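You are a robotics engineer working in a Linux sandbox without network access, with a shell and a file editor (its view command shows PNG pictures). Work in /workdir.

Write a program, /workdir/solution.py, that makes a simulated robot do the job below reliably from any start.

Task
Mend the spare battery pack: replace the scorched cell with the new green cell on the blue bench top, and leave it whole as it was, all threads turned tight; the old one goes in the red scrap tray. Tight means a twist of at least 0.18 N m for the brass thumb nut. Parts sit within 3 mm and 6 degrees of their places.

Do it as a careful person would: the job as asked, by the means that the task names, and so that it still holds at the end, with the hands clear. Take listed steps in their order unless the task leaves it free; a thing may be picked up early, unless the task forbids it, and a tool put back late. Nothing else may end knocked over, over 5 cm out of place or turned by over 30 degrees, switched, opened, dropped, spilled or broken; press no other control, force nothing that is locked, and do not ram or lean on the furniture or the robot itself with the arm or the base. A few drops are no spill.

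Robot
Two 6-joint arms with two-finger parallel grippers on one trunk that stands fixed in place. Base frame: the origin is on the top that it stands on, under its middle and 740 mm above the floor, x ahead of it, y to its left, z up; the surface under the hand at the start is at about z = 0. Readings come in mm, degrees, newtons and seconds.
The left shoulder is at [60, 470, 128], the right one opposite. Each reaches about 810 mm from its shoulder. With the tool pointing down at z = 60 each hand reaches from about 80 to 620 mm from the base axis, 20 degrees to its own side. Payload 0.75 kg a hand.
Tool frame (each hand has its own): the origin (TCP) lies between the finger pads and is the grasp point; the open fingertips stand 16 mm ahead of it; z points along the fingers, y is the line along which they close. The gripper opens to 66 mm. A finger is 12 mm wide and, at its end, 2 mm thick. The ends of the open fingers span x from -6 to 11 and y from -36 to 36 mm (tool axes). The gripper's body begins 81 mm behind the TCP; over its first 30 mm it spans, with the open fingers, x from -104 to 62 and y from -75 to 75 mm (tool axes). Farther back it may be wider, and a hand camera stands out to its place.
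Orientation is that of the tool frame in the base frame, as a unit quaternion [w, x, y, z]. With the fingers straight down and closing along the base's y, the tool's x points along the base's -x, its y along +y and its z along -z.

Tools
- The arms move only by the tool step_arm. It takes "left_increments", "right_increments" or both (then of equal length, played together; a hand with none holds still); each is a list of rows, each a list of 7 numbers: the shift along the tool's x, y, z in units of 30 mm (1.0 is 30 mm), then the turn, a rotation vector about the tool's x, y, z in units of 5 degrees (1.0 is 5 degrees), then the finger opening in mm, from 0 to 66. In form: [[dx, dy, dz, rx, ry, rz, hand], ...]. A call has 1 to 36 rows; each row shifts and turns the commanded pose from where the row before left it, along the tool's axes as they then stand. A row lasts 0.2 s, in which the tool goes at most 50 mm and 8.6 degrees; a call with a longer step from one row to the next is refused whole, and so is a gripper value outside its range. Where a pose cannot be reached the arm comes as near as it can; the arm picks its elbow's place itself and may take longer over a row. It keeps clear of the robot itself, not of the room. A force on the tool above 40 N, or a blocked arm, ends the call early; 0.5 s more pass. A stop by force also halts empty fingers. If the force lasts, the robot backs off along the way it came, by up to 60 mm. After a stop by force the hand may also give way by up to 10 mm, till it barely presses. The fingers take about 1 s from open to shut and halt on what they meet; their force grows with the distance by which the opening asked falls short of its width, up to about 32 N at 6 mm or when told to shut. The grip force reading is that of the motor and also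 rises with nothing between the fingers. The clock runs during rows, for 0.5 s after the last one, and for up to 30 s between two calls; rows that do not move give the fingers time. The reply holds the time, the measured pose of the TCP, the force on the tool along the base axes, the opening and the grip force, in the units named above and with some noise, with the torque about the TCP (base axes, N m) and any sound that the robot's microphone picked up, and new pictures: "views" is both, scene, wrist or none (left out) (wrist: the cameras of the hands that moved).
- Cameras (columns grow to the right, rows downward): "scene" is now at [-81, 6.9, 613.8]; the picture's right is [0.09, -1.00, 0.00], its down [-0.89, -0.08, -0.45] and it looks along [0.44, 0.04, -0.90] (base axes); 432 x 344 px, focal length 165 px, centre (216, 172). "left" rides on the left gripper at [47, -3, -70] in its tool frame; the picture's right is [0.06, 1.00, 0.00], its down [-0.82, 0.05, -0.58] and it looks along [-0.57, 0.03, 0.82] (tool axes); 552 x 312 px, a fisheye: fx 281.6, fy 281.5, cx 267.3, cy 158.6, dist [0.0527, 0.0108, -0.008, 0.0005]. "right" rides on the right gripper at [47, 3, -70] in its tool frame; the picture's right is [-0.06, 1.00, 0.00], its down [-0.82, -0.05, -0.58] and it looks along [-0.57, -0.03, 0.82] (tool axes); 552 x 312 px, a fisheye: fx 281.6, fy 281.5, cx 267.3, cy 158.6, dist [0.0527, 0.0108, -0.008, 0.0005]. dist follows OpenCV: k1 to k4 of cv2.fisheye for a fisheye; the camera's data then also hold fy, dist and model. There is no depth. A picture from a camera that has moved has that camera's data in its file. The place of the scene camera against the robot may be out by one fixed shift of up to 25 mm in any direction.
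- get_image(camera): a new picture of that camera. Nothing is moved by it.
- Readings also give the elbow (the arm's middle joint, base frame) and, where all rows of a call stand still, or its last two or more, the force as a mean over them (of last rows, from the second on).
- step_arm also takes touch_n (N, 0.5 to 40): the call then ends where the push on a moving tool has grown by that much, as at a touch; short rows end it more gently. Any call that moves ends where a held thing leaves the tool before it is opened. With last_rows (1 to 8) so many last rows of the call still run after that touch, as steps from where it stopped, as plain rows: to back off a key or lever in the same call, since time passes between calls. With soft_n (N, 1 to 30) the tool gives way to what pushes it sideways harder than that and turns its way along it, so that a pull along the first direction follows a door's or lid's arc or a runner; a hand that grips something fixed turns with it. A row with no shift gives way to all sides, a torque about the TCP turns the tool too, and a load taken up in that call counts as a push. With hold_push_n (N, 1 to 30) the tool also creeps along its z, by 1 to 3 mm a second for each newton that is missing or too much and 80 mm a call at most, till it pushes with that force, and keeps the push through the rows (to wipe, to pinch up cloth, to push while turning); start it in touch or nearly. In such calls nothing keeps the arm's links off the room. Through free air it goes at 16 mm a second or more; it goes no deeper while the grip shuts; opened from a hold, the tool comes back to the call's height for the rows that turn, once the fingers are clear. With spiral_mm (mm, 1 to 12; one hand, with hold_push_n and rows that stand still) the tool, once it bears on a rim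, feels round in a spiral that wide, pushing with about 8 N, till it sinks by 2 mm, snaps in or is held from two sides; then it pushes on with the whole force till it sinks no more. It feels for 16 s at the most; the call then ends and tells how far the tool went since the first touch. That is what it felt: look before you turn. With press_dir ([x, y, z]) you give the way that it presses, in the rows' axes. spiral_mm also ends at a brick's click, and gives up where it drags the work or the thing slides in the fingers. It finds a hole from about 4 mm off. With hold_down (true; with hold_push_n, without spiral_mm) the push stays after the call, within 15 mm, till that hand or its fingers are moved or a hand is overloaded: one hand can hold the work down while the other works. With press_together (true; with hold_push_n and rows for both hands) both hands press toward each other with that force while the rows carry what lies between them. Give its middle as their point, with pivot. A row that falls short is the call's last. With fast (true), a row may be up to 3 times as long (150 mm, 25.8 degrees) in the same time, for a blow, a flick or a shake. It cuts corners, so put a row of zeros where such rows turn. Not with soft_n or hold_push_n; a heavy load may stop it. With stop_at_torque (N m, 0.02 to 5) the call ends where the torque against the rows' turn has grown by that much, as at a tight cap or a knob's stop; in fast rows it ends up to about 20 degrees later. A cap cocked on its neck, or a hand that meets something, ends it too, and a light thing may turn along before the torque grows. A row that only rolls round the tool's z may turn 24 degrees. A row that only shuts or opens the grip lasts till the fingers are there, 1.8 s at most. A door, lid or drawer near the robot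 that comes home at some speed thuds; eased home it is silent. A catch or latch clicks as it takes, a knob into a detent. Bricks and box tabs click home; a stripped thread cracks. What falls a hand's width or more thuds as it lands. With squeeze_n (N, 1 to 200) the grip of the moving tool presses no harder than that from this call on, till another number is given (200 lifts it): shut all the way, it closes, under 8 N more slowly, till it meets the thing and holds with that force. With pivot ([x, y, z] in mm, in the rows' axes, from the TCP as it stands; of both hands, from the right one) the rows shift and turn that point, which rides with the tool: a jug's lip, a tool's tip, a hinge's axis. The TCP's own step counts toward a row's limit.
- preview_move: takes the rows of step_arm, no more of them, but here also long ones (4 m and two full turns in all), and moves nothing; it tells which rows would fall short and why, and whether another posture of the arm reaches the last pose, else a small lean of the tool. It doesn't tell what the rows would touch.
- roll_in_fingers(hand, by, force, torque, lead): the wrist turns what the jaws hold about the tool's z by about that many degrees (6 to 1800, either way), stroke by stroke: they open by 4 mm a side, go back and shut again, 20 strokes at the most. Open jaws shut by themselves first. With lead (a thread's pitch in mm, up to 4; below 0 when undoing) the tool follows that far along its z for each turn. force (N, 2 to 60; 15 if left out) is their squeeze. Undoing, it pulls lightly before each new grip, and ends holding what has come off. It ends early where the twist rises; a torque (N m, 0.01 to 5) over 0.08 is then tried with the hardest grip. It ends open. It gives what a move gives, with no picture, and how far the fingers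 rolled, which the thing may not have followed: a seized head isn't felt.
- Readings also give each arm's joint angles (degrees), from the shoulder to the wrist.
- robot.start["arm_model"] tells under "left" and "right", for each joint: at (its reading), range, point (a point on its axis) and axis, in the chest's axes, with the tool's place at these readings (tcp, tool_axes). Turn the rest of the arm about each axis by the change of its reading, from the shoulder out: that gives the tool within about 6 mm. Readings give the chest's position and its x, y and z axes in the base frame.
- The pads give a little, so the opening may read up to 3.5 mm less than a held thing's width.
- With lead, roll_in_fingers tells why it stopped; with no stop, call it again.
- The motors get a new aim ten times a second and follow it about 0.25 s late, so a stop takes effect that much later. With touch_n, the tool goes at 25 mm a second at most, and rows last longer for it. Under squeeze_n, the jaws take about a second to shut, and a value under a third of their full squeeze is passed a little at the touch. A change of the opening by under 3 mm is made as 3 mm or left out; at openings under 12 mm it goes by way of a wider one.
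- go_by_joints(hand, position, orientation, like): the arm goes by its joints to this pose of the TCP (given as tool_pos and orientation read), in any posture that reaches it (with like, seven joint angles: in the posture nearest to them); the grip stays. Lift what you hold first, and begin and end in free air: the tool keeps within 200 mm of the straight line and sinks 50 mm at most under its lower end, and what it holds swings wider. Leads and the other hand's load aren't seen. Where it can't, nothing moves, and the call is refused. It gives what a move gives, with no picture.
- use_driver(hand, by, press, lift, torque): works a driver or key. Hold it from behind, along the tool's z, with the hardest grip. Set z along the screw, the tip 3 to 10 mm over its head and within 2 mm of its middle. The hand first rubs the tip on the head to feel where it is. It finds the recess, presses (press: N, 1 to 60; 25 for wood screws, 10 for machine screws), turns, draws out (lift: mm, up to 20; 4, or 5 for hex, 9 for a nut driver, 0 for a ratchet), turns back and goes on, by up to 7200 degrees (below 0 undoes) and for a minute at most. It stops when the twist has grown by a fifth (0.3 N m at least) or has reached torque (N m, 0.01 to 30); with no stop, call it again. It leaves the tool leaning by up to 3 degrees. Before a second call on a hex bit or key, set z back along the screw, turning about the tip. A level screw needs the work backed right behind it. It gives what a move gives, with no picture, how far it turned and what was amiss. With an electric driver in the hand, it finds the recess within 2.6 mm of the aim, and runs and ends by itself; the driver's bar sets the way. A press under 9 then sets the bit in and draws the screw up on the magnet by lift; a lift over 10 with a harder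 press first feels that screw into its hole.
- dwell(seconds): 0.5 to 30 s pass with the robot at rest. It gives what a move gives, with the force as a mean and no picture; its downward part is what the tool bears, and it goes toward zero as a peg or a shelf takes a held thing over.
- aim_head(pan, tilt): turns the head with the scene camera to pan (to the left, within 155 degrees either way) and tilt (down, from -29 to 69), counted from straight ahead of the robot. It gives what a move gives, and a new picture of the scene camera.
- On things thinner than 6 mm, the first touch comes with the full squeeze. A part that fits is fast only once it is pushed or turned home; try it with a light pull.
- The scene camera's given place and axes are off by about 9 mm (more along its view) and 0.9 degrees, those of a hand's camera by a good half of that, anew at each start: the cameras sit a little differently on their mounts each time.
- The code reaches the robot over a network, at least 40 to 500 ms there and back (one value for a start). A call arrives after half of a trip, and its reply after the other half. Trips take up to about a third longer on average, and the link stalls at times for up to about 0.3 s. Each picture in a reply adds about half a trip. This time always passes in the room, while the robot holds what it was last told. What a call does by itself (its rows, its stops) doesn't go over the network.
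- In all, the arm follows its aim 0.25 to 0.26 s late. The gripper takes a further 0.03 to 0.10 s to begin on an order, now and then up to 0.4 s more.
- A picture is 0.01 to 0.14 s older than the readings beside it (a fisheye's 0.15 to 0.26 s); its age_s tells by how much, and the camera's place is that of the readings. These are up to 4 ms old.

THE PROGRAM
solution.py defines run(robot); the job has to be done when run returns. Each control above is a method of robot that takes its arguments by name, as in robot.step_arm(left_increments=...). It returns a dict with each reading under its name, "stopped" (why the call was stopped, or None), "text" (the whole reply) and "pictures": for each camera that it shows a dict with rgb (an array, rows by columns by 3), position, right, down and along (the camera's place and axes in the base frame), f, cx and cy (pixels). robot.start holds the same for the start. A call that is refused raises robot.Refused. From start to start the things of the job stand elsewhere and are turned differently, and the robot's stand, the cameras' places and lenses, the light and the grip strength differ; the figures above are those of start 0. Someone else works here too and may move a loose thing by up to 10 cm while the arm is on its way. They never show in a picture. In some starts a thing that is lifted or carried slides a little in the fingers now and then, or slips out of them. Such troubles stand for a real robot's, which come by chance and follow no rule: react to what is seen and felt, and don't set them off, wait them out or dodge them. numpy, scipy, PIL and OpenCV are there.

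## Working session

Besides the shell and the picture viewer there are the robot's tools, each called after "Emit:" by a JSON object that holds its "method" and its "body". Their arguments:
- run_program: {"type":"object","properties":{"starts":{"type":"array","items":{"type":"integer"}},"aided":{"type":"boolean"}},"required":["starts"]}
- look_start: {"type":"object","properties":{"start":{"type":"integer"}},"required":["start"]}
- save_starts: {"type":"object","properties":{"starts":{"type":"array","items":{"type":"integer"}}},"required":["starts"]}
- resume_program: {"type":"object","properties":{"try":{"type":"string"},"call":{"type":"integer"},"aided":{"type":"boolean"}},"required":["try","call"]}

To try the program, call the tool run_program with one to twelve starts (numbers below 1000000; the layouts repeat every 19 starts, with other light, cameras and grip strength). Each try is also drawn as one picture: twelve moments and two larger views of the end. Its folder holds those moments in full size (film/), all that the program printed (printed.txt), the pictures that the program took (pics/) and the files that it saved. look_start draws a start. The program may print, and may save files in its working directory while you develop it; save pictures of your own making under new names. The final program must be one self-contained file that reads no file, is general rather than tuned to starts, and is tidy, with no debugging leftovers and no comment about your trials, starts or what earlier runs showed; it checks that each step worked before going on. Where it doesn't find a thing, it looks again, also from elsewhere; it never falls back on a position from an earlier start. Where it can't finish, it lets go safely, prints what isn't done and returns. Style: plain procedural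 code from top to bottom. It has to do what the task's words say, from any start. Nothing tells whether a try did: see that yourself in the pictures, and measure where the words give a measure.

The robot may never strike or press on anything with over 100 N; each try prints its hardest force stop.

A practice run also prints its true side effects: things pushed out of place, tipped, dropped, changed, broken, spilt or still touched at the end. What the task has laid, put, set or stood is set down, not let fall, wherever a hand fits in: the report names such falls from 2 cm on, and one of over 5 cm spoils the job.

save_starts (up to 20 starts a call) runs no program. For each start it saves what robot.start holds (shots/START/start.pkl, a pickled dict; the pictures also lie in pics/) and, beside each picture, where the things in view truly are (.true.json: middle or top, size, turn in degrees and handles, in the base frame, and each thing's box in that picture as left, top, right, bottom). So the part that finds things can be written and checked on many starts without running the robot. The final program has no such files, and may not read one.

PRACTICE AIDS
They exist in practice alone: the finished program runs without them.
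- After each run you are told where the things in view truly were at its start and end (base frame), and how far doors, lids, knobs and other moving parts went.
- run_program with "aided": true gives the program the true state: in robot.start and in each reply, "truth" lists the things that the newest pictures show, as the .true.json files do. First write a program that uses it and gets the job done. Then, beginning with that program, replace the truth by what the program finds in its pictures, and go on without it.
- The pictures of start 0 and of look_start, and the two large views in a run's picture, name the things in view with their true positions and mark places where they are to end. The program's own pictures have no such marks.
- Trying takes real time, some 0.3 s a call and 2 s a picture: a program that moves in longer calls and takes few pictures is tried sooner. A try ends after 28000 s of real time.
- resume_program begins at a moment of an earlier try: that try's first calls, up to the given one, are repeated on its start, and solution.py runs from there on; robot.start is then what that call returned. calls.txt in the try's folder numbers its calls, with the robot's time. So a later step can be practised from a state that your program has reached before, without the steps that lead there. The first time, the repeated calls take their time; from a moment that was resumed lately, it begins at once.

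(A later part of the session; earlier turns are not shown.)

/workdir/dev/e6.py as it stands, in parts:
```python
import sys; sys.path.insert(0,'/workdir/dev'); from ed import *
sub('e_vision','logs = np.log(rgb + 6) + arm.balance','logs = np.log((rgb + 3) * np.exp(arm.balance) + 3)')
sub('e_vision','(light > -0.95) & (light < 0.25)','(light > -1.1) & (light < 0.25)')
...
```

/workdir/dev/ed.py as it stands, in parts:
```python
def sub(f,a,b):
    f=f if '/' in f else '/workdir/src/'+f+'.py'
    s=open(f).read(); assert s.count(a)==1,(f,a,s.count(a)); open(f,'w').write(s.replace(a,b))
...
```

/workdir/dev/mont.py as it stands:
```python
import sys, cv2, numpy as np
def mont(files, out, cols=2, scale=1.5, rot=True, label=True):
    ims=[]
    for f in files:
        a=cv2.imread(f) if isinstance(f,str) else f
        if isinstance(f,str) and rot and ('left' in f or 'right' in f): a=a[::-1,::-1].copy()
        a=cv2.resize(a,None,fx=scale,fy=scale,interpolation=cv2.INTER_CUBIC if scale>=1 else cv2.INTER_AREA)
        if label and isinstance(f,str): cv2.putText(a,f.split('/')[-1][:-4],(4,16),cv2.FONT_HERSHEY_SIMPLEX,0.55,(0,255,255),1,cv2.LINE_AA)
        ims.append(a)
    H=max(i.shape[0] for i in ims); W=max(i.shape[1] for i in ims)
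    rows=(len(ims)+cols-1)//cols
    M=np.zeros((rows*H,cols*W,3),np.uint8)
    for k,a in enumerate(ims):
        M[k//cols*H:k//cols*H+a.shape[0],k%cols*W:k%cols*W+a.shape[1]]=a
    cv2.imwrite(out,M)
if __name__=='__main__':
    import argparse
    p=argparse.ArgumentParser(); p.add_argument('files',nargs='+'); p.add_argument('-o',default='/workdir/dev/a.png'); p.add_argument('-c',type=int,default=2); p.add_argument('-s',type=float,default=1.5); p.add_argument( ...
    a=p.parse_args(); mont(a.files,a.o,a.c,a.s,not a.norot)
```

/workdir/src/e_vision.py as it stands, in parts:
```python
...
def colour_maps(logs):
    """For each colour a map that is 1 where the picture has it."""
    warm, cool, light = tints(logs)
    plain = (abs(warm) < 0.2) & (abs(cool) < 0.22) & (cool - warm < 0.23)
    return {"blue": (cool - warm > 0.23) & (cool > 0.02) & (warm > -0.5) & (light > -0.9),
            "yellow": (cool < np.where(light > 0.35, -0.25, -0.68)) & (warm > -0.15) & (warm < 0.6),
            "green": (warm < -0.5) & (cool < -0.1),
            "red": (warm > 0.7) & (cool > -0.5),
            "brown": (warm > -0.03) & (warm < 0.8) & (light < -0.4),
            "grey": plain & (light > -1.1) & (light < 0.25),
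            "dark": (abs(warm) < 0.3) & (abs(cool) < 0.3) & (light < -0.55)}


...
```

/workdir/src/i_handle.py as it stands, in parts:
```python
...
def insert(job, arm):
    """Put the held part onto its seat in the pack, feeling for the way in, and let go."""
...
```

```bash
cd /workdir && cat src/i_handle.py src/j_nuts.py
```

```text
# ------------------------------------------------------------------ handling parts

SIDE_GRIP = tool_pose((-4, 0, 19), 0, 90)

# Shifts (along, across) and turns with which a part that does not go in is tried again.
FEELS = ((0, 0, 0), (0, 0, 0), (1.3, 0, 0), (-1.3, 0, 0), (0, 1.3, 0), (0, -1.3, 0), (0, 0, 0.7), (0, 0, -0.7),
         (1.8, 1.8, 0), (-1.8, -1.8, 0), (1.8, -1.8, 0), (-1.8, 1.8, 0))


def jostled(job):
    """Allow for the pack having been pushed a little."""
    for arm in (job.left, job.right):
        arm.doubt[12:, 12:] += np.diag([1.5, 1.5, 0, 0, 0, 0.7]) ** 2


def dress_pack(job):
    """Give the pack the shape that it has with the parts now on it."""
    vacant = job.old.seat is not None and job.old.spot is None and job.new.spot is None
    shape = BASE + [disc(16, CUP_TOP, 83.4, x=x, weight=0.2) for x in SLOT_X if not vacant or x != job.old.seat[0, 3]]
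    for name, part in job.parts.items():
        if part.spot is not None:
            shape = (BASE if name == "hood" else shape) + lifted(part.shape, SEAT[name], weight=0.25, loose=True)
    for nut in job.nuts:
        if nut.spot is not None:
            shape = shape + lifted(NUT, nut.spot[2, 3], nut.spot[0, 3], weight=0.5)
    job.pack.shape = shape
    jostled(job)


def key_points(thing):
    return np.array([(x, 0, 8) for x in STUD_X] if thing.turns == 180 else [(0, 0, 8)], float)


def lies(thing):
    return abs(thing.pose[2, 2]) < 0.7


def top_of(thing):
    return max(placed(thing.pose, np.c_[plan, np.full(len(plan), z)])[:, 2].max()
               for b in thing.shape for plan in [outline(b, 8)[0]] for z in (b.bottom, b.top))


def depth_in(shape, place, points):
    """How deep, all told, some points lie in a shape at a pose."""
    local, depth = placed(inv(place), points), 0.0
    for b in shape:
        beyond = np.maximum(abs(local[:, :2] - b.middle) - b.half + b.corner, 0)
        inside = np.minimum(b.corner - norm(beyond, axis=1), b.top - local[:, 2])
        depth += np.maximum(inside + 1, 0).sum()
    return depth


def intrusion(job, thing, points):
    """How deep some points reach into the trunk and into what else stands on the bench."""
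    return depth_in(TRUNK, np.eye(4), points) + sum(
        depth_in(other.shape, other.pose, points) for other in (job.pack, job.tray, *job.parts.values(), *job.nuts)
        if other is not thing and other.spot is None and other.pose is not None)


def top_grip(name, yaw, pitch):
    """The tool's pose in a thing's axes when it holds it from above."""
    return tool_pose((0, 0, GRIPS[name].height), yaw, pitch) @ pose((-2.5, 0, 0))


def grips_on(thing):
    """The tool's poses, in a thing's axes, in which it can take it as it now rests."""
    if lies(thing):
        return [flat(0, 0, 0, lean) @ flat(-5, 0) @ SIDE_GRIP for lean in range(-30, 31, 15)]
    any_way = thing.name == "nut" or thing.turns == 360 and thing.spot is None
    return [top_grip(thing.name, yaw, pitch) for yaw in (range(0, 360, 15) if any_way else (0, 180))
            for pitch in {"hood": (10, 18), "nut": (0, 15)}.get(thing.name, (0, 10, 18))]


def best_grip(job, arm, thing, grips, places):
    """The grip that has room at the first of some places and that the arm reaches best at all of them."""
    fingers = [(x, side * (GRIPS[thing.name].opening / 2 + spread), z) for side in (-1, 1)
               for z, xs, spread in ((16, (-6, 11), 4), (-15, (-15, 17), 14), (-45, (-25, 22), 30)) for x in xs]

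    def cost(grip):
        goal = places[0] @ grip
        strain = sum(strain_of(arm, raised(place @ grip, lift))
                     for place in places for lift in (0, SAFE_HEIGHT - place[2, 3]))
        if strain >= 1000:
            return strain
        unknown = ~job.open_air[tuple(grid_cells(placed(goal, GRIPPER_BODY)).T)]
        cramped = 3 * intrusion(job, thing, placed(goal, np.vstack([fingers, GRIPPER_BODY]))) + unknown.sum()
        failed = sum(8 * np.exp(-(norm(gap(goal, tried)) / 12) ** 2) for tried in thing.tried)
        return strain + cramped + failed + 0.05 * abs(joints_for(arm, goal)[5]) + 30 * norm(goal[:2, 2])

    return min(grips, key=cost)


def refresh(job, arm, thing, picture):
    """Update a thing's pose from a picture, by way of the pack if it sits there."""
    if thing.spot is None:
        return locate(arm, picture, thing)
    found = locate(arm, picture, job.pack)
    thing.pose = job.pack.pose @ thing.spot
    return found


def approach(job, arm, thing, choose_grip):
    """Bring the open hand round a thing, looking at it anew on the way."""
    for _ in range(6):
        if thing.spot is not None:
            thing.pose = job.pack.pose @ thing.spot
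        grip = choose_grip()
        goal = thing.pose @ grip
        thing.tried.append(goal)
        clearance = top_of(thing) - goal[2, 3] + 26
        move_over(arm, raised(goal, clearance + 45))
        if not refresh(job, arm, thing, look(arm)):
            seek(arm, thing if thing.spot is None else job.pack)
            continue
        if norm(gap(goal, thing.pose @ grip)) > 20:
            continue
        for _ in range(3):
            goal = thing.pose @ grip
            settle(arm, raised(goal, clearance), 1.5)
            if not refresh(job, arm, thing, look(arm)):
                break
            miss = norm(gap(goal, thing.pose @ grip)[:3])
            if miss < 2.5 and glide(arm, thing.pose @ grip) < 3:
                settle(arm, thing.pose @ grip, 0.8)
                thing.tried.clear()
                return
            if not 2.5 <= miss <= 10:
                break
        shift(arm, (0, 0, 40))
        jostled(job)
    raise Trouble(f"the hand does not get round the {thing.name}")


def close_on(arm, thing):
    opening = arm.opening
    set_opening(arm, 0.0, squeeze_n=200)
    if not holds(arm, thing.name):
        set_opening(arm, opening)
        return False
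    arm.load, arm.hold, thing.level = thing, inv(tool_now(arm)) @ thing.pose, None
    return True


def look_past_load(arm):
    """Take a picture, see from it how a held thing sits, and mask that out."""
    picture = look(arm)
    if arm.load is not None:
        locate_load(arm, picture)
        mask_load(arm, picture)
    return picture


def spun(hold, grip):
    """A hold on a round thing, with its turn about its own axis counted so that the hand has this grip."""
    return hold @ flat(0, 0, 0, -heading(grip @ hold))


def release(arm):
    """Let go of the load where it is and rise clear of it."""
    thing, arm.load = arm.load, None
    thing.pose = tool_now(arm) @ arm.hold
    set_opening(arm, GRIPS[thing.name].opening)
    shift(arm, (0, 0, top_of(thing) - tool_now(arm)[2, 3] + 70))


def pick(job, arm, thing):
    """Take a thing up and lift it clear; where the fingers meet something else, grip a little higher."""
    def choose_grip():
        places = [thing.pose, job.pack.pose @ thing.seat][:2 if thing.turns == 180 else 1]
        return pose(lift * thing.pose[2, :3]) @ best_grip(job, arm, thing, grips_on(thing), places)

    set_opening(arm, max(GRIPS[thing.name].opening, 56))
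    for lift in (0, 2, 4):
        approach(job, arm, thing, choose_grip)
        if close_on(arm, thing):
            break
        shift(arm, (0, 0, 45))
    else:
        raise Trouble(f"the {thing.name} cannot be gripped")
    look_past_load(arm)
    on_pack, thing.spot = thing.spot is not None, None
    if on_pack:
        dress_pack(job)
    shift(arm, (0, 0, STUD_TOP + 22 - thing.pose[2, 3] if on_pack else 30), 12.0)
    look_past_load(arm)


def set_down(arm, place):
    """Lower the load onto a place and let go; False, with the load still held, if something is in the way."""
    move_over(arm, raised(place @ inv(arm.hold), 30))
    look_past_load(arm)
    if glide(arm, raised(place @ inv(arm.hold), -1.0), 8.0) > 7:
        shift(arm, (0, 0, 30))
        return False
    release(arm)
    return True


def park(job, arm):
    """Set the load down on a free piece of the bench."""
    thing = arm.load
    for _ in range(3):
        place = free_spot(job, arm)
        if set_down(arm, place):
            thing.level = thing.pose[2, 3]
            if not locate(arm, look(arm), thing):
                seek(arm, thing)
            return
        job.free &= norm(GRID - place[:2, 3], axis=2) > 60
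    raise Trouble(f"the {thing.name} cannot be set down")


def sight_pack(job, arm, height, needed):
    """With the load in hand, look at the pack from over the load's seat till so many views bear out its place."""
    def cost(view):
        unknown = ~job.open_air[tuple(grid_cells(footprint(thing.shape, view @ arm.hold)).T)]
        from_trunk = norm(placed(view, [(-104, 0, 0), (0, 0, 0)])[:, :2], axis=1).min()
        return strain_of(arm, view) + 5 * unknown.sum() - min(from_trunk, 150)

    thing = arm.load
    rolls, offset = ((65, -65), (15, 0, 0)) if thing.turns == 180 else ((0, 70, -70), (-10, 0, -15))
    for attempt in range(6):
        goal = raised(job.pack.pose @ thing.seat @ inv(arm.hold), height + 5 * attempt)
        views = sorted((pose(goal[:3, 3], rotation((0, 0, roll)) @ goal[:3, :3]) @ pose(offset)
                        @ pose((0, 80 * np.sign(roll) * (thing.name == "hood"), 0)) for roll in rolls), key=cost)
        move_over(arm, views[attempt % 2 if cost(views[1]) < cost(views[0]) + 40 else 0])
        fit = locate(arm, look_past_load(arm), job.pack)
        needed -= fit is not None and fit.tracked
        if not needed:
            return
    raise Trouble(f"the pack does not show beside the {thing.name}")


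def lagging(arm, place):
    """How far the held thing, by a fresh picture, stays above a pose at its higher end."""
    look_past_load(arm)
    points = key_points(arm.load)
    log_note('lag', (placed(tool_now(arm) @ arm.hold, points) - placed(place, points)).ravel())  #DEV
    return (placed(tool_now(arm) @ arm.hold, points) - placed(place, points))[:, 2].max()


def lower_in(arm, place):
    """One try at lowering the load all the way onto a pose; False where it is held up."""
    def tool_at(height):
        return raised(place @ inv(arm.hold), height)

    entry, points = GRIPS[arm.load.name].entry, placed(arm.hold, key_points(arm.load))
    if (tool_now(arm) @ arm.hold)[2, 3] > place[2, 3] + entry + 30:
        settle(arm, tool_at(STUD_TOP + 6 - place[2, 3]), 1.2, points)
        if glide(arm, tool_at(entry + 8), 22.0) > 3:
            return False
        look_past_load(arm)
    settle(arm, tool_at(entry + 3), 0.55, points)
    for height in (entry - 5, 0) if entry > 5 else (0,):
        glide(arm, tool_at(height - 1))
        if lagging(arm, raised(place, height)) > 2.2:
            return False
    return True


def sits_right(job, arm, thing):
    """Does a picture show the part on its seat? The pack is dressed to match."""
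    thing.spot, last_seen = thing.seat, thing.pose
    dress_pack(job)
    for roll in (None, 40, -50):
        if roll:
            move_over(arm, viewpoint(arm, last_seen[:3, 3], roll, (-30, 0), 230))
        picture = look(arm)
        if refresh(job, arm, thing, picture):
            seat = thing.pose
            if locate(arm, picture, thing, 0):
                offsets = placed(thing.pose, key_points(thing)) - placed(seat, key_points(thing))
                log_note('sits', thing.name, offsets.ravel())  #DEV
                if norm(offsets, axis=1).max() < 3:
                    return True
    thing.spot, thing.pose = None, last_seen
    dress_pack(job)
    return False


def insert(job, arm):
    """Put the held part onto its seat in the pack, feeling for the way in, and let go."""
    thing, seat = arm.load, arm.load.seat
    if thing.turns != 180:
        grips = [inv(spun(arm.hold, top_grip(thing.name, yaw, 0)))
                 for yaw in range(0, 360, 15 if thing.name == "nut" else 180)]
        arm.hold = inv(best_grip(job, arm, thing, grips, [job.pack.pose @ seat]))
    hold, over = arm.hold, STUD_TOP + 16 - seat[2, 3]
    for number, (along, across, yaw) in enumerate(FEELS):
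        sight_pack(job, arm, over + 10, 1 if thing.turns == 180 and number == 0 else 2)
        travel(arm, raised(job.pack.pose @ seat @ inv(arm.hold), over))
        look_past_load(arm)
        if lower_in(arm, job.pack.pose @ seat @ flat(along, across, 0, yaw)):
            break
        log_note('blocked', number)  #DEV
        shift(arm, (0, 0, seat[2, 3] + over - (tool_now(arm) @ arm.hold)[2, 3]), 10.0)
        look_past_load(arm)
        jostled(job)
        if norm(gap(hold, arm.hold)[3:]) > 9:
            raise Trouble(f"the {thing.name} has swung in the fingers")
    else:
        raise Trouble(f"the {thing.name} does not go onto its seat")
    release(arm)
    if not sits_right(job, arm, thing):
        arm.lost = thing
        raise Trouble(f"the {thing.name} does not sit right")

# ------------------------------------------------------------------ the thumb nuts

def nut_arm(job, nut):
    point = (job.pack.pose @ nut.seat)[:3, 3]
    left, right = radius_of(job.left, point), radius_of(job.right, point)
    return job.left if left < 480 or left < right else job.right


def rolled_grip(arm, nut, roll):
    """The grip on a nut's axis at which the last joint is turned by about roll, anticlockwise from above."""
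    yaw = bearing(arm, nut.pose[:3, 3]) + roll - arm.spin * arm.errors[5] - heading(nut.pose)
    return tool_pose((0, 0, GRIPS["nut"].height), yaw)


def roll_range(arm, nut):
    """The widest span of the last joint over which the gripper's body keeps clear of the trunk."""
    rolls = np.arange(-155, 156, 5.0)
    trunk = np.array([inv(nut.pose @ rolled_grip(arm, nut, roll))[:2, 3] for roll in rolls])
    clear = norm(trunk - np.clip(trunk, (-90, -55), (50, 55)), axis=1) > 40
    ends = np.flatnonzero(np.diff(np.r_[False, clear, False])).reshape(-1, 2)
    if not len(ends):
        raise Trouble("a nut is too near the robot's trunk")
    first, last = ends[np.diff(ends).argmax()]
    return rolls[first], rolls[last - 1]


def nut_height(job, arm, nut):
    """Rise off a nut and measure how high it sits on its stud, where the lines of sight from two sides cross."""
    low, high = roll_range(arm, nut)
    shift(arm, (0, 0, 32))
    feet, slopes = [], []
    for roll in np.clip((low + high) / 2 + np.array([-85, 85]), low, high):
        travel(arm, raised(nut.pose @ rolled_grip(arm, nut, roll), 32) @ pose((10, 0, 0)))
        picture = look(arm)
        if not refresh(job, arm, nut, picture):
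            seek(arm, job.pack)
            raise Trouble("the pack was lost from sight")
        if not locate(arm, picture, nut, 15):
            nut.spot, arm.lost = None, nut
            dress_pack(job)
            raise Trouble("a nut does not show on its stud")
        top, eye = placed(inv(job.pack.pose), [placed(nut.pose, (0, 0, 16)), camera_of(arm, picture)[:3, 3]])
        slopes.append((eye - top)[:2] / (eye - top)[2])
        feet.append(top[:2] - slopes[-1] * (top[2] - 16))
    apart = slopes[0] - slopes[1]
    height = (feet[1] - feet[0]) @ apart / (apart @ apart)
    log_note('nut height', round(height, 1), norm(apart))  #DEV
    nut.spot = raised(nut.seat, np.clip(height, SEAT["nut"], NUT_REST) - NUT_REST)
    dress_pack(job)
    return height


def turn_nut(job, arm, nut, turns):
    """Turn a nut stroke by stroke, down the stud if turns > 0; True once the twist rises on the way down."""
    set_opening(arm, 56.0)
    approach(job, arm, nut, lambda: rolled_grip(arm, nut, roll_range(arm, nut)[int(turns > 0)]))
    stroke = np.sign(turns) * np.ptp(roll_range(arm, nut))
    for _ in range(int(np.ceil(360 * turns / stroke))):
        set_opening(arm, 0.0, squeeze_n=25)
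        if not holds(arm, "nut"):
            set_opening(arm, 42.0)
            return False
        play(arm, roll_rows(arm, stroke), **({"stop_at_torque": 0.1} if turns > 0 else {}))
        if arm.stopped:
            set_opening(arm, 38.0)
            return turns > 0
        sink = nut.spot[2, 3] - np.clip(nut.spot[2, 3] - stroke / 360, SEAT["nut"], NUT_REST)
        nut.spot, arm.opening = raised(nut.spot, -sink), 38.0
        play(arm, still(arm) + [[0, 0, sink / 30, 0, 0, 0, arm.opening]] + roll_rows(arm, -stroke))
        arm.aim = arm.joints if arm.stopped else reach_for(
            arm, raised(forward(arm, arm.aim + arm.errors[:6]), -sink))
    return False


def unscrew(job, arm, nut):
    for _ in range(4):
        turn_nut(job, arm, nut, nut.spot[2, 3] - NUT_REST - 0.7)
        dress_pack(job)
        if nut_height(job, arm, nut) > NUT_REST - 1.3:
            return
    raise Trouble("a nut does not come undone")


def tighten(job, arm, nut):
    """Twist a seated nut in small steps, with the hardest grip, until the readings show it tight."""
    set_opening(arm, 56.0)
    approach(job, arm, nut, lambda: rolled_grip(arm, nut, np.dot(roll_range(arm, nut), (0.3, 0.7))))
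    start, tight = tool_now(arm), False
    for _ in range(3):
        set_opening(arm, 0.0, squeeze_n=200)
        twists = []
        while holds(arm, "nut") and len(twists) < 20 and not tight:
            arm.aim = arm.aim + (0, 0, 0, 0, 0, 3 * arm.spin)
            play(arm, roll_rows(arm, 3) + still(arm, 3))
            twists.append(-arm.twist)
            log_note('twist', round(arm.twist, 2), arm.joints[5], arm.width)  #DEV
            tight = sum(twists[-2:]) / 2 > 0.27 or sum(twists[-5:]) / 5 > 0.22
        set_opening(arm, 38.0)
        if tight:
            break
        travel(arm, start)
    shift(arm, (0, 0, 45))
    return tight


def screw_down(job, arm, nut):
    for _ in range(4):
        stuck = turn_nut(job, arm, nut, nut.spot[2, 3] - SEAT["nut"] + 2.0)
        dress_pack(job)
        if nut_height(job, arm, nut) < SEAT["nut"] + 2 and stuck and tighten(job, arm, nut):
            return
    raise Trouble("a nut does not turn tight")
```

```bash
cd /workdir && cat dev/reg.py dev/regc.py && cat dev/t40.py && cat dev/t55.py | head -60
```

```text
# regression: refit every logged fit from its logged pose; store share/colour/support
import sys; exec(open('/workdir/dev/core.py').read().replace('/workdir/src/','/workdir/'+sys.argv[1]+'/'))
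out={}
for run in sys.argv[3:]:
    P=run_pics(run); job=run_job(run,0); arms={'left':job.left,'right':job.right}
    for n,a in arms.items():
        pass
    for c in sorted(P)[:260]:
        if not P[c].get('fits'): continue
        arm,pic=run_picture(run,c,arms[P[c]['name']],P)
        for k,(name,shape,rel,prior) in enumerate(P[c]['fits']):
            r=rel if rel is not None else prior
            if r is None: continue
            if name=='hold' or k and P[c]['fits'][0][0]!='hold': pass
            elif k:
                hs,hr=P[c]['fits'][0][1],P[c]['fits'][0][2]
                if hr is None: hr=P[c]['fits'][0][3]
                arm.load=Record(shape=hs); arm.hold=mount_of(arm)@hr; mask_load(arm,pic)
            for b in shape:
                if not hasattr(b,'loose'): b.loose=float(name=='pack' and 0<b.weight<=0.25 and b.half[0]!=16)
            f=fit_edges(pic,lambda eye:visible_edges(shape,eye),lambda s:nudged(r,s),np.zeros(6),np.diag([1.5,1.5,1,.3,.3,.5])**2)
            rated(pic,shape,f,nudged(r,f.state))
            out[run,c,k]=(name,rel is not None,f.share,f.colour,f.support,bool(f.good),norm(f.state[:3]))
pickle.dump(out,open(sys.argv[2],'wb'))
import pickle,sys,numpy as np
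a,b=[pickle.load(open(f,'rb')) for f in sys.argv[1:3]]
names=sorted({v[0] for v in a.values()})
for n in names:
    ks=[k for k in a if k in b and a[k][0]==n and '33' not in k[0]]
    if not ks: continue
    A=np.array([a[k][1:] for k in ks],float); B=np.array([b[k][1:] for k in ks],float)
    print(n,len(ks),'share',A[:,1].mean().round(3),B[:,1].mean().round(3),'p5',np.percentile(A[:,1],5).round(2),np.percentile(B[:,1],5).round(2),'colour',A[:,2].mean().round(3),B[:,2].mean().round(3),'good',A[:,4].sum(),B[:,4].sum(),'logged',A[:,0].sum())
for k in a:
    if k in b and a[k][5]!=b[k][5] and '33' not in k[0]: print(k,a[k][0],a[k][1],np.round(a[k][2:5],2),np.round(b[k][2:5],2),b[k][5])
ks=[k for k in a if k in b and '33' in k[0]]
if ks: print('33',len(ks),np.mean([a[k][2:6] for k in ks],0),np.mean([b[k][2:6] for k in ks],0))
import sys; exec(open('/workdir/dev/core.py').read())
run=sys.argv[1]; P=run_pics(run); ims=[]
COL=dict(blue=(255,128,0),yellow=(0,255,255),green=(0,255,0),red=(0,0,255),brown=(0,80,160),grey=(200,200,200),dark=(70,0,70))
for c in map(int,sys.argv[2:]):
    c=min(P,key=lambda k:abs(k-c-0.1)); arm,pic=run_picture(run,c,P=P)
    im=np.zeros(pic.rgb.shape,np.uint8)
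    for k,v in COL.items(): im[pic.colours[k]]=v
    im[pic.colours['grey']&pic.colours['dark']]=(130,100,130)
    ims+=flipall([pic.lens['rgb'][...,::-1],im])
mont(ims,'/workdir/dev/a.png',2,1)
import pickle,numpy as np,cv2
np.set_printoptions(suppress=True,precision=2)
D={}
for f in ('a','b'):
    for k,v in pickle.load(open(f'/workdir/dev/tint_{f}.pkl','rb')).items(): D.setdefault(k,[]).extend(v)
ims=[]
keys=sorted({(k[0],k[1]) for k in D if not k[0][0]})
for key,col in keys:
    im=np.full((420,420,3),255,np.uint8); f=lambda w,c:(int(140+w*140),int(140-c*140))
    for g in np.arange(-1,2.1,.5): cv2.line(im,f(g,1),f(g,-2),(220,220,220)); cv2.line(im,f(-1,-g),f(2,-g),(220,220,220))
    cv2.line(im,f(0,1),f(0,-2),(0,0,0)); cv2.line(im,f(-1,0),f(2,0),(0,0,0))
    for inside,colr in ((False,(255,150,0)),(True,(0,0,220))):
        X=np.vstack([x for _,_,x in D[key,col,inside]]); X=X[np.random.permutation(len(X))[:3000]]
        for w,c,l in X: 
            u,v=f(w,c)
            if 0<=u<420 and 0<=v<420: im[v,u]=colr
        if inside: print(key,col,len(X),np.percentile(X,[3,10,50,90,97],axis=0).T.ravel())
    cv2.putText(im,f'{key[1:]} {col}',(4,14),0,.5,(0,0,0)); ims.append(im)
while len(ims)%4: ims.append(ims[0]*0)
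cv2.imwrite('/workdir/dev/a.png',np.vstack([np.hstack(ims[i:i+4]) for i in range(0,len(ims),4)]))
```

```bash
cd /workdir && cat dev/core.py && cat dev/devlog.py && cat dev/replay.py
```

```text
import pickle,glob,sys,time
for f in ['_head']+sorted(p.split('/')[-1][:-3] for p in glob.glob('/workdir/src/[a-y]_*.py')): exec(compile(open(f'/workdir/src/{f}.py').read(),f,'exec'))
np.set_printoptions(suppress=True, precision=2, linewidth=200)
sys.path.insert(0,'/workdir/dev')
from mont import mont
def ovl(pic,pts,rel,s=2,img=None,col=(0,255,0)):
    if img is None: img=cv2.resize(np.ascontiguousarray(pic.lens['rgb'][...,::-1]),None,fx=s,fy=s,interpolation=cv2.INTER_CUBIC)
    X=placed(rel,pts)
    for u in (project(pic,X[X[:,2]>1])+.5)*s-.5: cv2.circle(img,tuple(int(v) for v in np.round(np.clip(u,-1e3,1e4)*16)),10,col,-1,cv2.LINE_AA,4)
    return img
def flipall(ims): return [np.ascontiguousarray(i[::-1,::-1]) for i in ims]
def dataset(run,h,start=None):
    L=pickle.load(open(f'/workdir/runs/{run}/log.pkl','rb')); st=L[0] if start is None else pickle.load(open(f'/workdir/shots/{start}/start.pkl','rb'))
    arm=new_arm(Record(start=st),h); P=[]
    for i,r in enumerate(L[1:]):
        if h in r.get('pictures',{}):
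            take_readings(arm,r.get('state',r)); p=new_picture(arm,r['pictures'][h]); p.i=i+1; p.truth=r.get('truth'); P.append(p)
    return arm,P
DEBUG=False
import json,os,builtins
for _n in ('log_note','log_call','log_fits','log_hold','log_settle'): globals()[_n]=lambda *a,**k: None
def run_job(run,step):
    return patch_job(run,pickle.load(open(f"/workdir/runs/{run}/job{step}.pkl","rb"))[0])
def patch_job(run,job):
    for a in (job.left,job.right):
        if not hasattr(a,"balance") and "first_balance" in globals(): a.balance=first_balance(cv2.imread(f"/workdir/runs/{run}/pics/000_{a.name}.png")[...,::-1])
    for t in [job.pack,job.tray,job.old,job.new,*job.nuts,*job.parts.values()]:
        for k,v in dict(level=None,watcher=None,tried=[]).items():
            if not hasattr(t,k): setattr(t,k,v)
        for b in t.shape:
            if not hasattr(b,"loose"): b.loose=t is job.pack and 0<b.weight<=0.25 and b.half[0]!=16
    return job
def run_job0(run,step):
    return pickle.load(open(f'/workdir/runs/{run}/job{step}.pkl','rb'))[0]
def run_pics(run):
    out={}
    for p in pickle.load(open(f'/workdir/runs/{run}/pics.pkl','rb')):
        out[p['call']]=p
        for f in p.get('fits',[]):
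            for b in f[1]:
                if not hasattr(b,'loose'): b.loose=f[0]=='pack' and 0<b.weight<=0.25 and b.half[0]!=16
    return out
def run_picture(run,call,arm=None,P=None):
    P=P or run_pics(run); p=P[call]
    if arm is None:
        job=run_job(run,sorted(int(f.split('job')[-1][:-4]) for f in glob.glob(f'/workdir/runs/{run}/job*.pkl'))[0]); arm=getattr(job,p['name'])
    fs=sorted((x for x in glob.glob(f'/workdir/runs/{run}/pics/*.json') if 'true' not in x and not x.split('/')[-1].startswith('000')),key=lambda x:int(x.split('/')[-1].split('_')[0]))
    f=fs[len(fs)-len(P)+sorted(P).index(call)][:-5]
    lens=json.load(open(f+'.json')); lens['rgb']=cv2.imread(f+'.png')[...,::-1]
    arm.joints,arm.width,arm.errors,arm.hold=p['joints'],p['width'],p['errors'].copy(),p['hold']
    pic=new_picture(arm,lens); pic.info=p; pic.file=f
    return arm,pic
def show_fits(run,calls,cols=2,s=1.5,plain=False):
    P=run_pics(run); ims=[]
    for c in calls:
        c=min(P,key=lambda k:abs(k-c-0.1)); arm,pic=run_picture(run,c,P=P); img=ovl(pic,np.zeros((0,3)),np.eye(4),s)
        for name,shape,rel,prior in ([] if plain else pic.info.get('fits',[])):
            r=rel if rel is not None else prior
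            if r is None: continue
            pts=visible_edges(shape,inv(r)[:3,3],3)[0]; img=ovl(pic,pts,r,s,img,(0,255,0) if rel is not None else (0,0,255))
        img=flipall([img])[0]; cv2.putText(img,f'{run} {c}',(4,16),cv2.FONT_HERSHEY_SIMPLEX,0.5,(0,255,255),1); ims.append(img)
    mont(ims,'/workdir/dev/a.png',cols,1)
# ---- development only
import pickle, time, traceback, os
np.set_printoptions(suppress=True, precision=2, linewidth=220)
DEV = Record(calls=0, t=0.0, truth=None, pics=[], force=0, trace=[], resume=None)
OUT = open('log.txt', 'w', buffering=1)
def log_note(*a): print(f'  [{DEV.calls}]', *a, file=OUT)
def log_call(arm, reply):
    DEV.calls += 1; DEV.t = reply['time_s']; DEV.F = reply[arm.name + '_ft_force']
    DEV.trace.append(dict(call=DEV.calls, t=DEV.t, name=arm.name, aim=arm.aim.copy(), joints=arm.joints.copy(), tool=tool_now(arm), F=DEV.F, T=reply[arm.name + '_torque'], width=arm.width, grip=reply[arm.name + '_grasp_force'], stopped=arm.stopped, by=[f.name for f in traceback.extract_stack()][-7:-2]))
    if arm.stopped: log_note('STOP', arm.name, arm.stopped[:110], DEV.F)
    for l in reply['text'].split('\n'):
        if any(k in l for k in ('sound', 'heard', 'short', 'click', 'thud', 'crack')): log_note('TEXT', l[:200])
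    if reply.get('pictures'):
        DEV.truth = reply.get('truth')
        DEV.pics.append(dict(call=DEV.calls, name=arm.name, joints=arm.joints, width=arm.width, errors=arm.errors.copy(), hold=arm.hold, load=arm.load and arm.load.name, truth=DEV.truth, mount=arm.mount))
def fits_text(fits): return ' '.join('%.2f/%.2f/%d%s' % (f.share, f.colour, f.support, 't' if getattr(f, 'tracked', 0) else '') for f in sorted(fits, key=lambda f: -f.merit)[:3])
def log_fits(arm, picture, thing, fits, fit):
    DEV.pics[-1].setdefault('fits', []).append((thing.name, thing.shape, None if fit is None else fit.relative, None if thing.pose is None else inv(camera_of(arm, picture)) @ thing.pose))
    if fit is None: log_note(arm.name[0], 'NO', thing.name, fits_text(fits)); return
    P = fit.pose; d = '' if thing.pose is None else gap(thing.pose, P)
    log_note(arm.name[0], thing.name, P[:3, 3].round(1), round(heading(P), 1), 'd', d, fits_text(fits), *(['e', fit.state[:6]] if thing.name == 'pack' else []))
def log_hold(arm, picture, fits, fit):
    DEV.pics[-1].setdefault('fits', []).append(('hold', arm.load.shape, None if fit is None else fit.relative, inv(mount_of(arm)) @ arm.hold))
    log_note(arm.name[0], 'hold', arm.load.name, 'w', arm.width, 'NO' if fit is None else gap(arm.hold, mount_of(arm) @ fit.relative), fits_text(fits))
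def log_settle(arm, goal, points, attempt):
    log_note(arm.name[0], 'settle', attempt, gap(goal, tool_now(arm)), 'F', DEV.F)
def dev_start(robot, job):
    now = robot.start['time_s']
    if now < 1: return job
    import glob
    best = None
    for f in sorted(glob.glob('/workdir/runs/*/job*.pkl')):
        got = pickle.load(open(f, 'rb'))
        if len(got) < 3: continue
        miss = norm(got[0].left.joints - job.left.joints) + norm(got[0].right.joints - job.right.joints) + abs(got[2] - now) + 10 * norm(got[0].left.mount[:3, 3] - job.left.mount[:3, 3]) * 0
        if best is None or miss < best[0]: best = miss, f, got
    print('resuming', best[:2])
    job, DEV.calls, DEV.t = best[2]; DEV.resume = int(best[1].split('job')[-1][:-4])
    job.left.robot = job.right.robot = robot
    return job


def dev_skip(job, number, name):
    if DEV.resume and number < DEV.resume: return True
    robot = job.left.robot; job.left.robot = job.right.robot = None
    pickle.dump((job, DEV.calls, DEV.t), open(f'job{number}.pkl', 'wb')); job.left.robot = job.right.robot = robot
    print(f'== {number} {name} call {DEV.calls} t {DEV.t} cpu {time.process_time():.0f}', file=OUT); print(f'{number}:{DEV.calls}', end=' ')
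    return number >= UNTIL
real_run = run
def run(robot):
    try: real_run(robot)
    except Exception: print(traceback.format_exc()[-700:]); log_note(traceback.format_exc())
    pickle.dump(DEV.pics, open('pics.pkl', 'wb')); pickle.dump(DEV.trace, open('trace.pkl', 'wb')); print('end call', DEV.calls, 't', DEV.t)
# replay the pack fits of a run with the current code: python3 dev/replay.py RUN step [last call]
import sys; exec(open('/workdir/dev/core.py').read())
def fits_text(fits): return ' '.join('%.2f/%.2f/%d%s' % (f.share, f.colour, f.support, 't' if getattr(f, 'tracked', 0) else '') for f in sorted(fits, key=lambda f: -f.merit)[:3])
def log_fits(arm,pic,thing,fits,fit): print(c,arm.name[0],fits_text(fits), 'NO' if fit is None else (fit.pose[:3,3].round(1),round(float(heading(fit.pose)),1),fit.state[:6]),end=' ')
run=sys.argv[1]; P=run_pics(run); job=run_job(run,int(sys.argv[2])); first=pickle.load(open(f'/workdir/runs/{run}/job{sys.argv[2]}.pkl','rb'))[1]
last=int(sys.argv[3]) if len(sys.argv)>3 else 9999
job.pack.watcher=job.left; job.pack.level=0; n=len(job.pack.shape)
for c in sorted(P):
    if not first<c<=last: continue
    fits=P[c].get('fits',[]); mine=[f for f in fits if f[0]=='pack']
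    if not mine: continue
    arm=getattr(job,P[c]['name']); e=arm.errors; _,pic=run_picture(run,c,arm,P); arm.errors=e
    if fits[0][0]=='hold':
        arm.load=Record(shape=fits[0][1]); arm.hold=mount_of(arm)@(fits[0][2] if fits[0][2] is not None else fits[0][3]); mask_load(arm,pic)
    job.pack.shape=mine[0][1]
    for b in job.pack.shape:
        if not hasattr(b,'loose'): b.loose=0<b.weight<=0.25 and b.half[0]!=16
    if len(job.pack.shape)!=n:
        n=len(job.pack.shape)
        for a in (job.left,job.right): a.doubt[12:,12:]+=np.diag([1.5,1.5,0,0,0,.7])**2
    fit=locate(arm,pic,job.pack)
    if fit and mine[0][2] is not None:
        studs=[(x,0,120) for x in STUD_X]; print('old-new', (placed(inv(fit.relative)@mine[0][2],studs)-studs).ravel().round(1),end='')
    print()
```

```bash
cd /workdir && python3 - <<'E'
import sys
sys.path.insert(0,'/workdir/dev'); from ed import *
sub('e_vision','''    return {"blue": (cool - warm > 0.23) & (cool > 0.02) & (warm > -0.5) & (light > -0.9),
            "yellow": (cool < np.where(light > 0.35, -0.25, -0.68)) & (warm > -0.15) & (warm < 0.6),
            "green": (warm < -0.5) & (cool < -0.1),
            "red": (warm > 0.7) & (cool > -0.5),
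            "brown": (warm > -0.03) & (warm < 0.8) & (light < -0.4),
''','''    red = (warm > 0.45) & (cool > -0.1 - 0.35 * warm)
    return {"blue": (cool - warm > 0.23) & (cool > 0.02) & (warm > -0.5) & (light > -0.9),
            "yellow": (cool < np.where(light > 0.35, -0.25, -0.68)) & (warm > -0.15) & (warm < 0.6),
            "green": (warm < -0.25) & (cool < -0.12),
            "red": red,
            "brown": (warm > -0.08) & (light < -0.4) & ~red,
''')
E
cat dev/ed.py; grep -n '"red"' src/e_vision.py; ls runs | tail -30
```

```text
def sub(f,a,b):
    f=f if '/' in f else '/workdir/src/'+f+'.py'
    s=open(f).read(); assert s.count(a)==1,(f,a,s.count(a)); open(f,'w').write(s.replace(a,b))
def func(f,name,new):
    import re
    f=f if '/' in f else '/workdir/src/'+f+'.py'
    s=open(f).read(); m=re.search(r'^def '+name+r'\(.*?(?=^\S|\Z)',s.replace('\ndef '+name+'(','\ndef '+name+'('),re.S|re.M)
    i=m.start(); j=re.compile(r'^\S',re.M).search(s,s.index('\n',i)+1); j=j.start() if j else len(s)
    new=new.strip('\n'); open(f,'w').write((s[:i]+(new+'\n\n\n' if new else '')+s[j:]).rstrip('\n')+'\n')
38:            "red": red,
020_start3
020_start5
020_start6
020_start7
020_start8
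020_start9
021_start0
021_start12
021_start13
021_start14
021_start15
021_start16
021_start17
021_start18
021_start2
021_start3
021_start4
021_start9
022_start19
022_start20
022_start23
022_start25
022_start28
022_start31
022_start32
022_start33
022_start34
022_start35
022_start36
022_start37
```

```bash
cd /workdir && (time python3 dev/reg.py src dev/reg_d.pkl 022_start19 022_start23 022_start33 022_start35 021_start0 021_start13) 2>&1 | tail -5; python3 dev/regc.py dev/reg_c.pkl dev/reg_d.pkl | head -40
```

```text
real	1m38.308s
user	1m34.428s
sys	0m3.742s
board 8 share 0.839 0.847 p5 0.75 0.76 colour 0.888 0.928 good 8.0 8.0 logged 8.0
hold 120 share 0.859 0.882 p5 0.71 0.75 colour 0.849 0.869 good 119.0 120.0 logged 120.0
hood 8 share 0.956 0.957 p5 0.91 0.91 colour 0.989 0.989 good 8.0 8.0 logged 8.0
new cell 14 share 0.806 0.811 p5 0.74 0.75 colour 0.751 0.783 good 14.0 14.0 logged 14.0
nut 48 share 0.777 0.792 p5 0.64 0.65 colour 0.972 0.972 good 47.0 47.0 logged 47.0
old cell 10 share 0.641 0.648 p5 0.46 0.47 colour 0.496 0.423 good 9.0 9.0 logged 9.0
pack 166 share 0.854 0.858 p5 0.68 0.7 colour 0.883 0.884 good 164.0 164.0 logged 146.0
scrap tray 8 share 0.843 0.839 p5 0.72 0.71 colour 0.834 0.939 good 8.0 8.0 logged 8.0
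spacer 8 share 0.956 0.96 p5 0.93 0.93 colour 0.99 0.99 good 8.0 8.0 logged 8.0
('022_start19', 264, 0) hold True [ 0.65  0.39 37.  ] [ 0.7   0.28 42.09] True
```

```bash
cd /workdir && grep -n "old cell\|new cell" runs/022_start*/log.txt | grep -v hold | cut -c1-190 | grep " r .*old cell\| l .*new cell\|NO" | head -70
```

```text
runs/022_start19/log.txt:111:  [255] r old cell [202.   11.9 171.2] 90.2 d [ 1.33  5.77 -1.21 -1.29  0.33 -0.32] 0.71/0.53/57 0.71/0.53/58 0.59/0.58/39
runs/022_start19/log.txt:113:  [257] r old cell [203.1  14.3 169.5] 90.2 d [ 1.02  2.35 -1.33  0.42 -0.62  0.64] 0.80/0.31/74
runs/022_start19/log.txt:121:  [278] r NO old cell 0.41/0.71/20 0.40/0.74/18 0.37/0.61/14
runs/022_start19/log.txt:123:  [281] r NO new cell 0.35/0.40/13 0.32/0.33/12 0.19/0.82/2
runs/022_start19/log.txt:124:  [281] r NO new cell 0.35/0.40/13 0.21/0.48/3 0.16/0.66/2
runs/022_start19/log.txt:135:  [303] l new cell [198.2  -2.8 171.8] 89.8 d [-2.11 -4.99  0.73  1.28  0.5  -0.53] 0.81/0.74/106 0.42/0.32/22 0.39/0.10/24
runs/022_start19/log.txt:137:  [305] l new cell [197.3  -2.4 171.9] 89.7 d [-0.29  0.34  0.36  0.02  0.12 -0.12] 0.81/0.67/107
runs/022_start19/log.txt:154:  [333] l new cell [163.9  30.4  13.5] 84.2 d [-0.08 -0.42 -0.47  0.58 -0.06  0.12] 0.87/0.78/121
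runs/022_start20/log.txt:112:  [256] r old cell [199.8   7.9 171.4] 90.6 d [-0.77  0.98 -1.   -0.32  0.43 -0.43] 0.71/0.55/59 0.72/0.55/59 0.54/0.60/32
runs/022_start20/log.txt:114:  [258] r NO old cell 0.66/0.35/51
runs/022_start20/log.txt:116:  [261] r old cell [199.4   9.  171.6] 90.7 d [-0.87  1.77 -0.94 -0.98  0.46 -0.46] 0.72/0.58/59 0.72/0.58/59 0.49/0.71/27
runs/022_start20/log.txt:118:  [263] r NO old cell 0.64/0.37/48
runs/022_start20/log.txt:120:  [266] r old cell [198.7   8.6 172.2] 90.7 d [-1.    1.3  -0.71 -0.21  0.56 -0.55] 0.77/0.32/68 0.66/0.37/51 0.58/0.62/39
runs/022_start20/log.txt:122:  [268] r NO old cell 0.66/0.37/50
runs/022_start20/log.txt:124:  [271] r old cell [198.8  11.3 171. ] 90.7 d [-0.6   3.67 -2.17 -1.05  0.27 -0.27] 0.69/0.61/54 0.70/0.61/55 0.63/0.79/44
runs/022_start20/log.txt:126:  [273] r old cell [197.8   8.4 172.5] 90.7 d [-0.52 -3.06  1.84  0.56  0.24 -0.26] 0.69/0.33/56
runs/022_start20/log.txt:138:  [302] r NO old cell 0.62/0.39/45 0.41/0.74/19 0.33/0.81/15
runs/022_start20/log.txt:155:  [335] l new cell [200.2   4.7 171.3] 90.4 d [ 0.99  0.66 -0.52 -0.96 -0.14  0.15] 0.81/0.73/106 0.73/0.75/84 0.31/0.21/14
runs/022_start20/log.txt:157:  [337] l new cell [199.9   4.8 171.8] 90.4 d [-0.55  0.08  0.49 -0.12  0.17 -0.18] 0.83/0.69/113
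runs/022_start20/log.txt:174:  [363] l new cell [242.8 145.8  13.3] 49.5 d [ 0.15 -0.5  -0.66  0.31 -0.29 -0.  ] 0.81/0.77/106
runs/022_start25/log.txt:110:  [257] r old cell [200.4   5.3 171.1] 90.3 d [ 1.05  0.33 -1.72 -0.49  0.2  -0.2 ] 0.75/0.47/65 0.74/0.47/65 0.41/0.64/19
runs/022_start25/log.txt:112:  [259] r NO old cell 0.60/0.31/44
runs/022_start25/log.txt:114:  [262] r old cell [199.9   2.2 172.3] 90.4 d [ 1.3  -3.13  1.32 -1.06  0.17 -0.17] 0.66/0.50/53 0.67/0.50/53 0.44/0.51/21
runs/022_start25/log.txt:116:  [265] r NO old cell 0.60/0.32/44
runs/022_start25/log.txt:118:  [268] r old cell [199.7   5.3 169.3] 90.5 d [ 1.32 -0.56 -0.4  -0.6   0.15 -0.15] 0.75/0.29/65 0.57/0.62/35 0.55/0.62/34
runs/022_start25/log.txt:120:  [270] r NO old cell 0.57/0.31/42
runs/022_start25/log.txt:122:  [273] r old cell [199.6  15.6 167.2] 90.6 d [ 1.21  9.68 -1.86  1.03  0.37 -0.37] 0.77/0.83/67 0.72/0.54/59 0.72/0.54/59
runs/022_start25/log.txt:124:  [275] r old cell [199.4   5.4 168. ] 90.5 d [-0.56 -9.48  1.15  1.16 -0.11  0.08] 0.70/0.32/56
runs/022_start25/log.txt:126:  [278] r old cell [199.5   5.8 167.5] 90.6 d [ 1.27 -0.19 -0.84 -0.79  0.12 -0.11] 0.75/0.47/66 0.67/0.67/51 0.42/0.70/20
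runs/022_start25/log.txt:128:  [280] r NO old cell 0.58/0.29/43
runs/022_start25/log.txt:144:  [313] r old cell [199.2   9.7 164.6] 90.6 d [ 1.47 -0.07 -0.5  -0.48 -0.51  0.5 ] 0.77/0.35/68 0.53/0.45/31 0.48/0.61/25
runs/022_start25/log.txt:146:  [315] r old cell [199.4   7.8 165.8] 90.5 d [-0.   -1.81  1.33  2.49  0.05 -0.02] 0.67/0.22/52
runs/022_start25/log.txt:154:  [335] r old cell [ 227.7 -234.5   19.1] 90.3 d [ 1.43 -0.38  1.26 -0.12  0.07 -0.07] 0.78/0.20/69 0.46/0.76/17 0.31/0.89/11
runs/022_start25/log.txt:167:  [358] l new cell [200.    3.2 168.7] 90.2 d [-0.31 -2.01 -3.14 -1.44  0.2  -0.19] 0.75/0.66/92 0.74/0.66/89 0.42/0.33/24
runs/022_start25/log.txt:169:  [360] l new cell [198.3   5.4 170.3] 90.1 d [-1.43  2.27  1.85  0.27  0.32 -0.34] 0.79/0.66/102
runs/022_start25/log.txt:186:  [386] l new cell [217.3 239.   13.4] 68.5 d [ 0.19 -0.39 -0.5   0.6  -0.2  -0.03] 0.87/0.78/123
runs/022_start28/log.txt:111:  [280] r old cell [195.9  11.  171.4] 90.1 d [-2.72  5.3  -0.95 -0.18 -0.11  0.11] 0.65/0.67/48 0.64/0.44/48 0.49/0.55/26
runs/022_start28/log.txt:113:  [282] r old cell [195.9   9.  173.4] 90.0 d [-0.36 -1.95  2.05  0.89  0.27 -0.28] 0.59/0.68/40
runs/022_start28/log.txt:121:  [302] r NO old cell 0.45/0.53/16 0.32/0.71/12 0.30/0.80/10
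runs/022_start28/log.txt:151:  [358] l new cell [203.9   4.6 171.3] 89.9 d [ 3.43 -0.02 -2.08  1.13  0.06 -0.05] 0.70/0.67/80 0.58/0.78/55 0.90/1.00/10
runs/022_start28/log.txt:153:  [360] l new cell [204.7   3.8 170.8] 90.0 d [ 0.24 -1.07 -0.05 -0.85  1.51 -1.46] 0.59/0.71/55
runs/022_start28/log.txt:170:  [388] l new cell [116.8 131.9  14.2] -84.7 d [ 0.05  0.06 -0.01  0.5  -0.13 -0.03] 0.87/0.82/120
runs/022_start31/log.txt:113:  [346] r old cell [202.   10.1 171.2] 90.6 d [ 2.69  3.94  0.26 -0.11 -0.83  0.81] 0.72/0.34/59 0.72/0.34/60 0.61/0.52/42
runs/022_start31/log.txt:115:  [348] r old cell [202.   10.8 170.5] 90.6 d [-0.12  0.54 -0.66  0.11  0.14 -0.13] 0.73/0.32/62
runs/022_start31/log.txt:123:  [369] r old cell [ 122.4 -227.6   19. ] 84.5 d [-0.01 -0.23  1.66 -0.01  0.    1.62] 0.76/0.17/68 0.47/0.77/24 0.36/0.88/15
runs/022_start32/log.txt:110:  [255] r old cell [202.6   9.4 169.7] 90.2 d [ 3.44  3.78 -2.1  -0.14  0.2  -0.19] 0.73/0.45/60 0.72/0.44/60 0.53/0.61/31
runs/022_start32/log.txt:112:  [257] r old cell [203.7   5.4 172.5] 90.1 d [ 0.01 -3.85  3.04 -0.44 -0.18  0.18] 0.68/0.37/53
runs/022_start32/log.txt:120:  [277] r old cell [ 278.1 -232.5   20.8] -65.3 d [ 1.4  -0.04  0.56 -0.2   0.11  0.88] 0.77/0.29/69 0.34/0.88/9 0.27/0.88/9
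runs/022_start32/log.txt:133:  [300] l new cell [195.4   2.4 171.4] 90.0 d [-4.91 -1.38 -0.57 -0.81  0.85 -0.87] 0.83/0.67/111 0.61/0.62/59 0.38/0.42/22
runs/022_start32/log.txt:135:  [302] l new cell [194.1   1.6 171.7] 89.9 d [-0.33 -0.58  0.29 -0.02  0.28 -0.3 ] 0.86/0.67/119
runs/022_start32/log.txt:152:  [330] l new cell [270.7 142.7  13.6] -64.1 d [-0.   -0.17 -0.39  0.33  0.32 -0.  ] 0.87/0.80/122
runs/022_start35/log.txt:111:  [258] r old cell [199.6  32.6 169.8] 90.4 d [-3.5  26.78 -2.73  0.16  0.25 -0.24] 0.59/0.64/40 0.50/0.62/26 0.39/0.55/17
runs/022_start35/log.txt:113:  [261] r old cell [200.5  30.3 168.7] 90.5 d [ 1.4  -2.27 -0.59  0.25 -0.67  0.66] 0.56/0.70/35
runs/022_start35/log.txt:116:  [269] r old cell [198.3  24.  171.9] 90.5 d [-3.87 17.67 -1.53  0.13  0.21 -0.21] 0.60/0.60/41 0.60/0.49/41 0.54/0.63/31
runs/022_start35/log.txt:118:  [271] r old cell [198.4  27.5 172.8] 90.6 d [ 0.99  3.12  1.01  1.6   0.03 -0.04] 0.57/0.66/36
runs/022_start35/log.txt:121:  [280] r old cell [199.2  14.3 173.6] 90.6 d [-3.53  7.86 -2.2  -0.37 -0.32  0.32] 0.77/0.32/69 0.62/0.58/42 0.47/0.68/23
runs/022_start35/log.txt:123:  [282] r old cell [197.3  10.8 175.4] 90.7 d [-0.8  -3.98  2.11  1.01  0.43 -0.43] 0.67/0.34/54
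runs/022_start35/log.txt:131:  [303] r old cell [ 169.5 -281.6   19.3] 83.4 d [-1.19 -0.25  1.07  0.03 -0.02 -0.07] 0.77/0.30/67 0.77/0.30/65 0.33/0.78/13
runs/022_start35/log.txt:144:  [328] l new cell [203.3   0.1 175.4] 89.7 d [ 3.88 -6.46 -1.92 -0.69  0.68 -0.68] 0.75/0.62/91 0.64/0.66/64
runs/022_start35/log.txt:146:  [330] l new cell [203.8   1.  176.1] 89.8 d [ 0.26  1.05  0.79 -0.45 -0.18  0.2 ] 0.74/0.63/88
runs/022_start35/log.txt:163:  [357] l new cell [206.8  80.5  15. ] -80.4 d [ 0.07  0.3   0.97  0.37 -0.01  0.  ] 0.83/0.79/110
runs/022_start36/log.txt:111:  [257] r old cell [200.8  11.2 171.6] 90.2 d [ 2.13  3.95 -0.01 -0.69  0.11 -0.1 ] 0.71/0.43/58 0.71/0.43/59 0.59/0.57/40
runs/022_start36/log.txt:113:  [259] r NO old cell 0.59/0.40/42
runs/022_start36/log.txt:115:  [262] r old cell [200.6  10.6 172.4] 90.2 d [ 1.72  3.16  0.54 -0.99  0.09 -0.08] 0.67/0.45/54 0.66/0.45/52 0.54/0.54/33
runs/022_start36/log.txt:117:  [264] r old cell [201.1  10.6 172.5] 90.2 d [ 0.27 -0.11  0.    0.81  0.1  -0.12] 0.61/0.46/46
runs/022_start36/log.txt:125:  [285] r old cell [ 177.5 -331.2   20.2] 70.3 d [ 3.07 -1.43  0.76 -0.15  0.08  1.27] 0.75/0.18/67 0.39/0.86/18 0.40/0.80/16
runs/022_start36/log.txt:138:  [308] l new cell [198.4   1.6 173.6] 90.0 d [-1.61 -3.55 -0.34 -0.43  0.    0.  ] 0.84/0.67/116 0.85/0.67/117 0.29/-0.05/10
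runs/022_start36/log.txt:140:  [310] l new cell [198.2   1.8 174.5] 90.0 d [ 0.24  0.49  0.81 -0.01 -0.    0.  ] 0.82/0.69/110
runs/022_start36/log.txt:157:  [340] l new cell [176.3 -28.3  13.9] -87.5 d [-0.02 -0.17 -0.15  0.46 -0.01  0.04] 0.93/0.70/111
runs/022_start37/log.txt:129:  [314] r old cell [200.4   6.1 173.4] 90.6 d [-0.11  1.04  0.68 -0.86 -0.43  0.44] 0.70/0.38/59 0.70/0.38/58 0.62/0.66/44
```

```bash
cd /workdir && python3 dev/t40.py 022_start25 257 259 335
```

```text
(no output)
```

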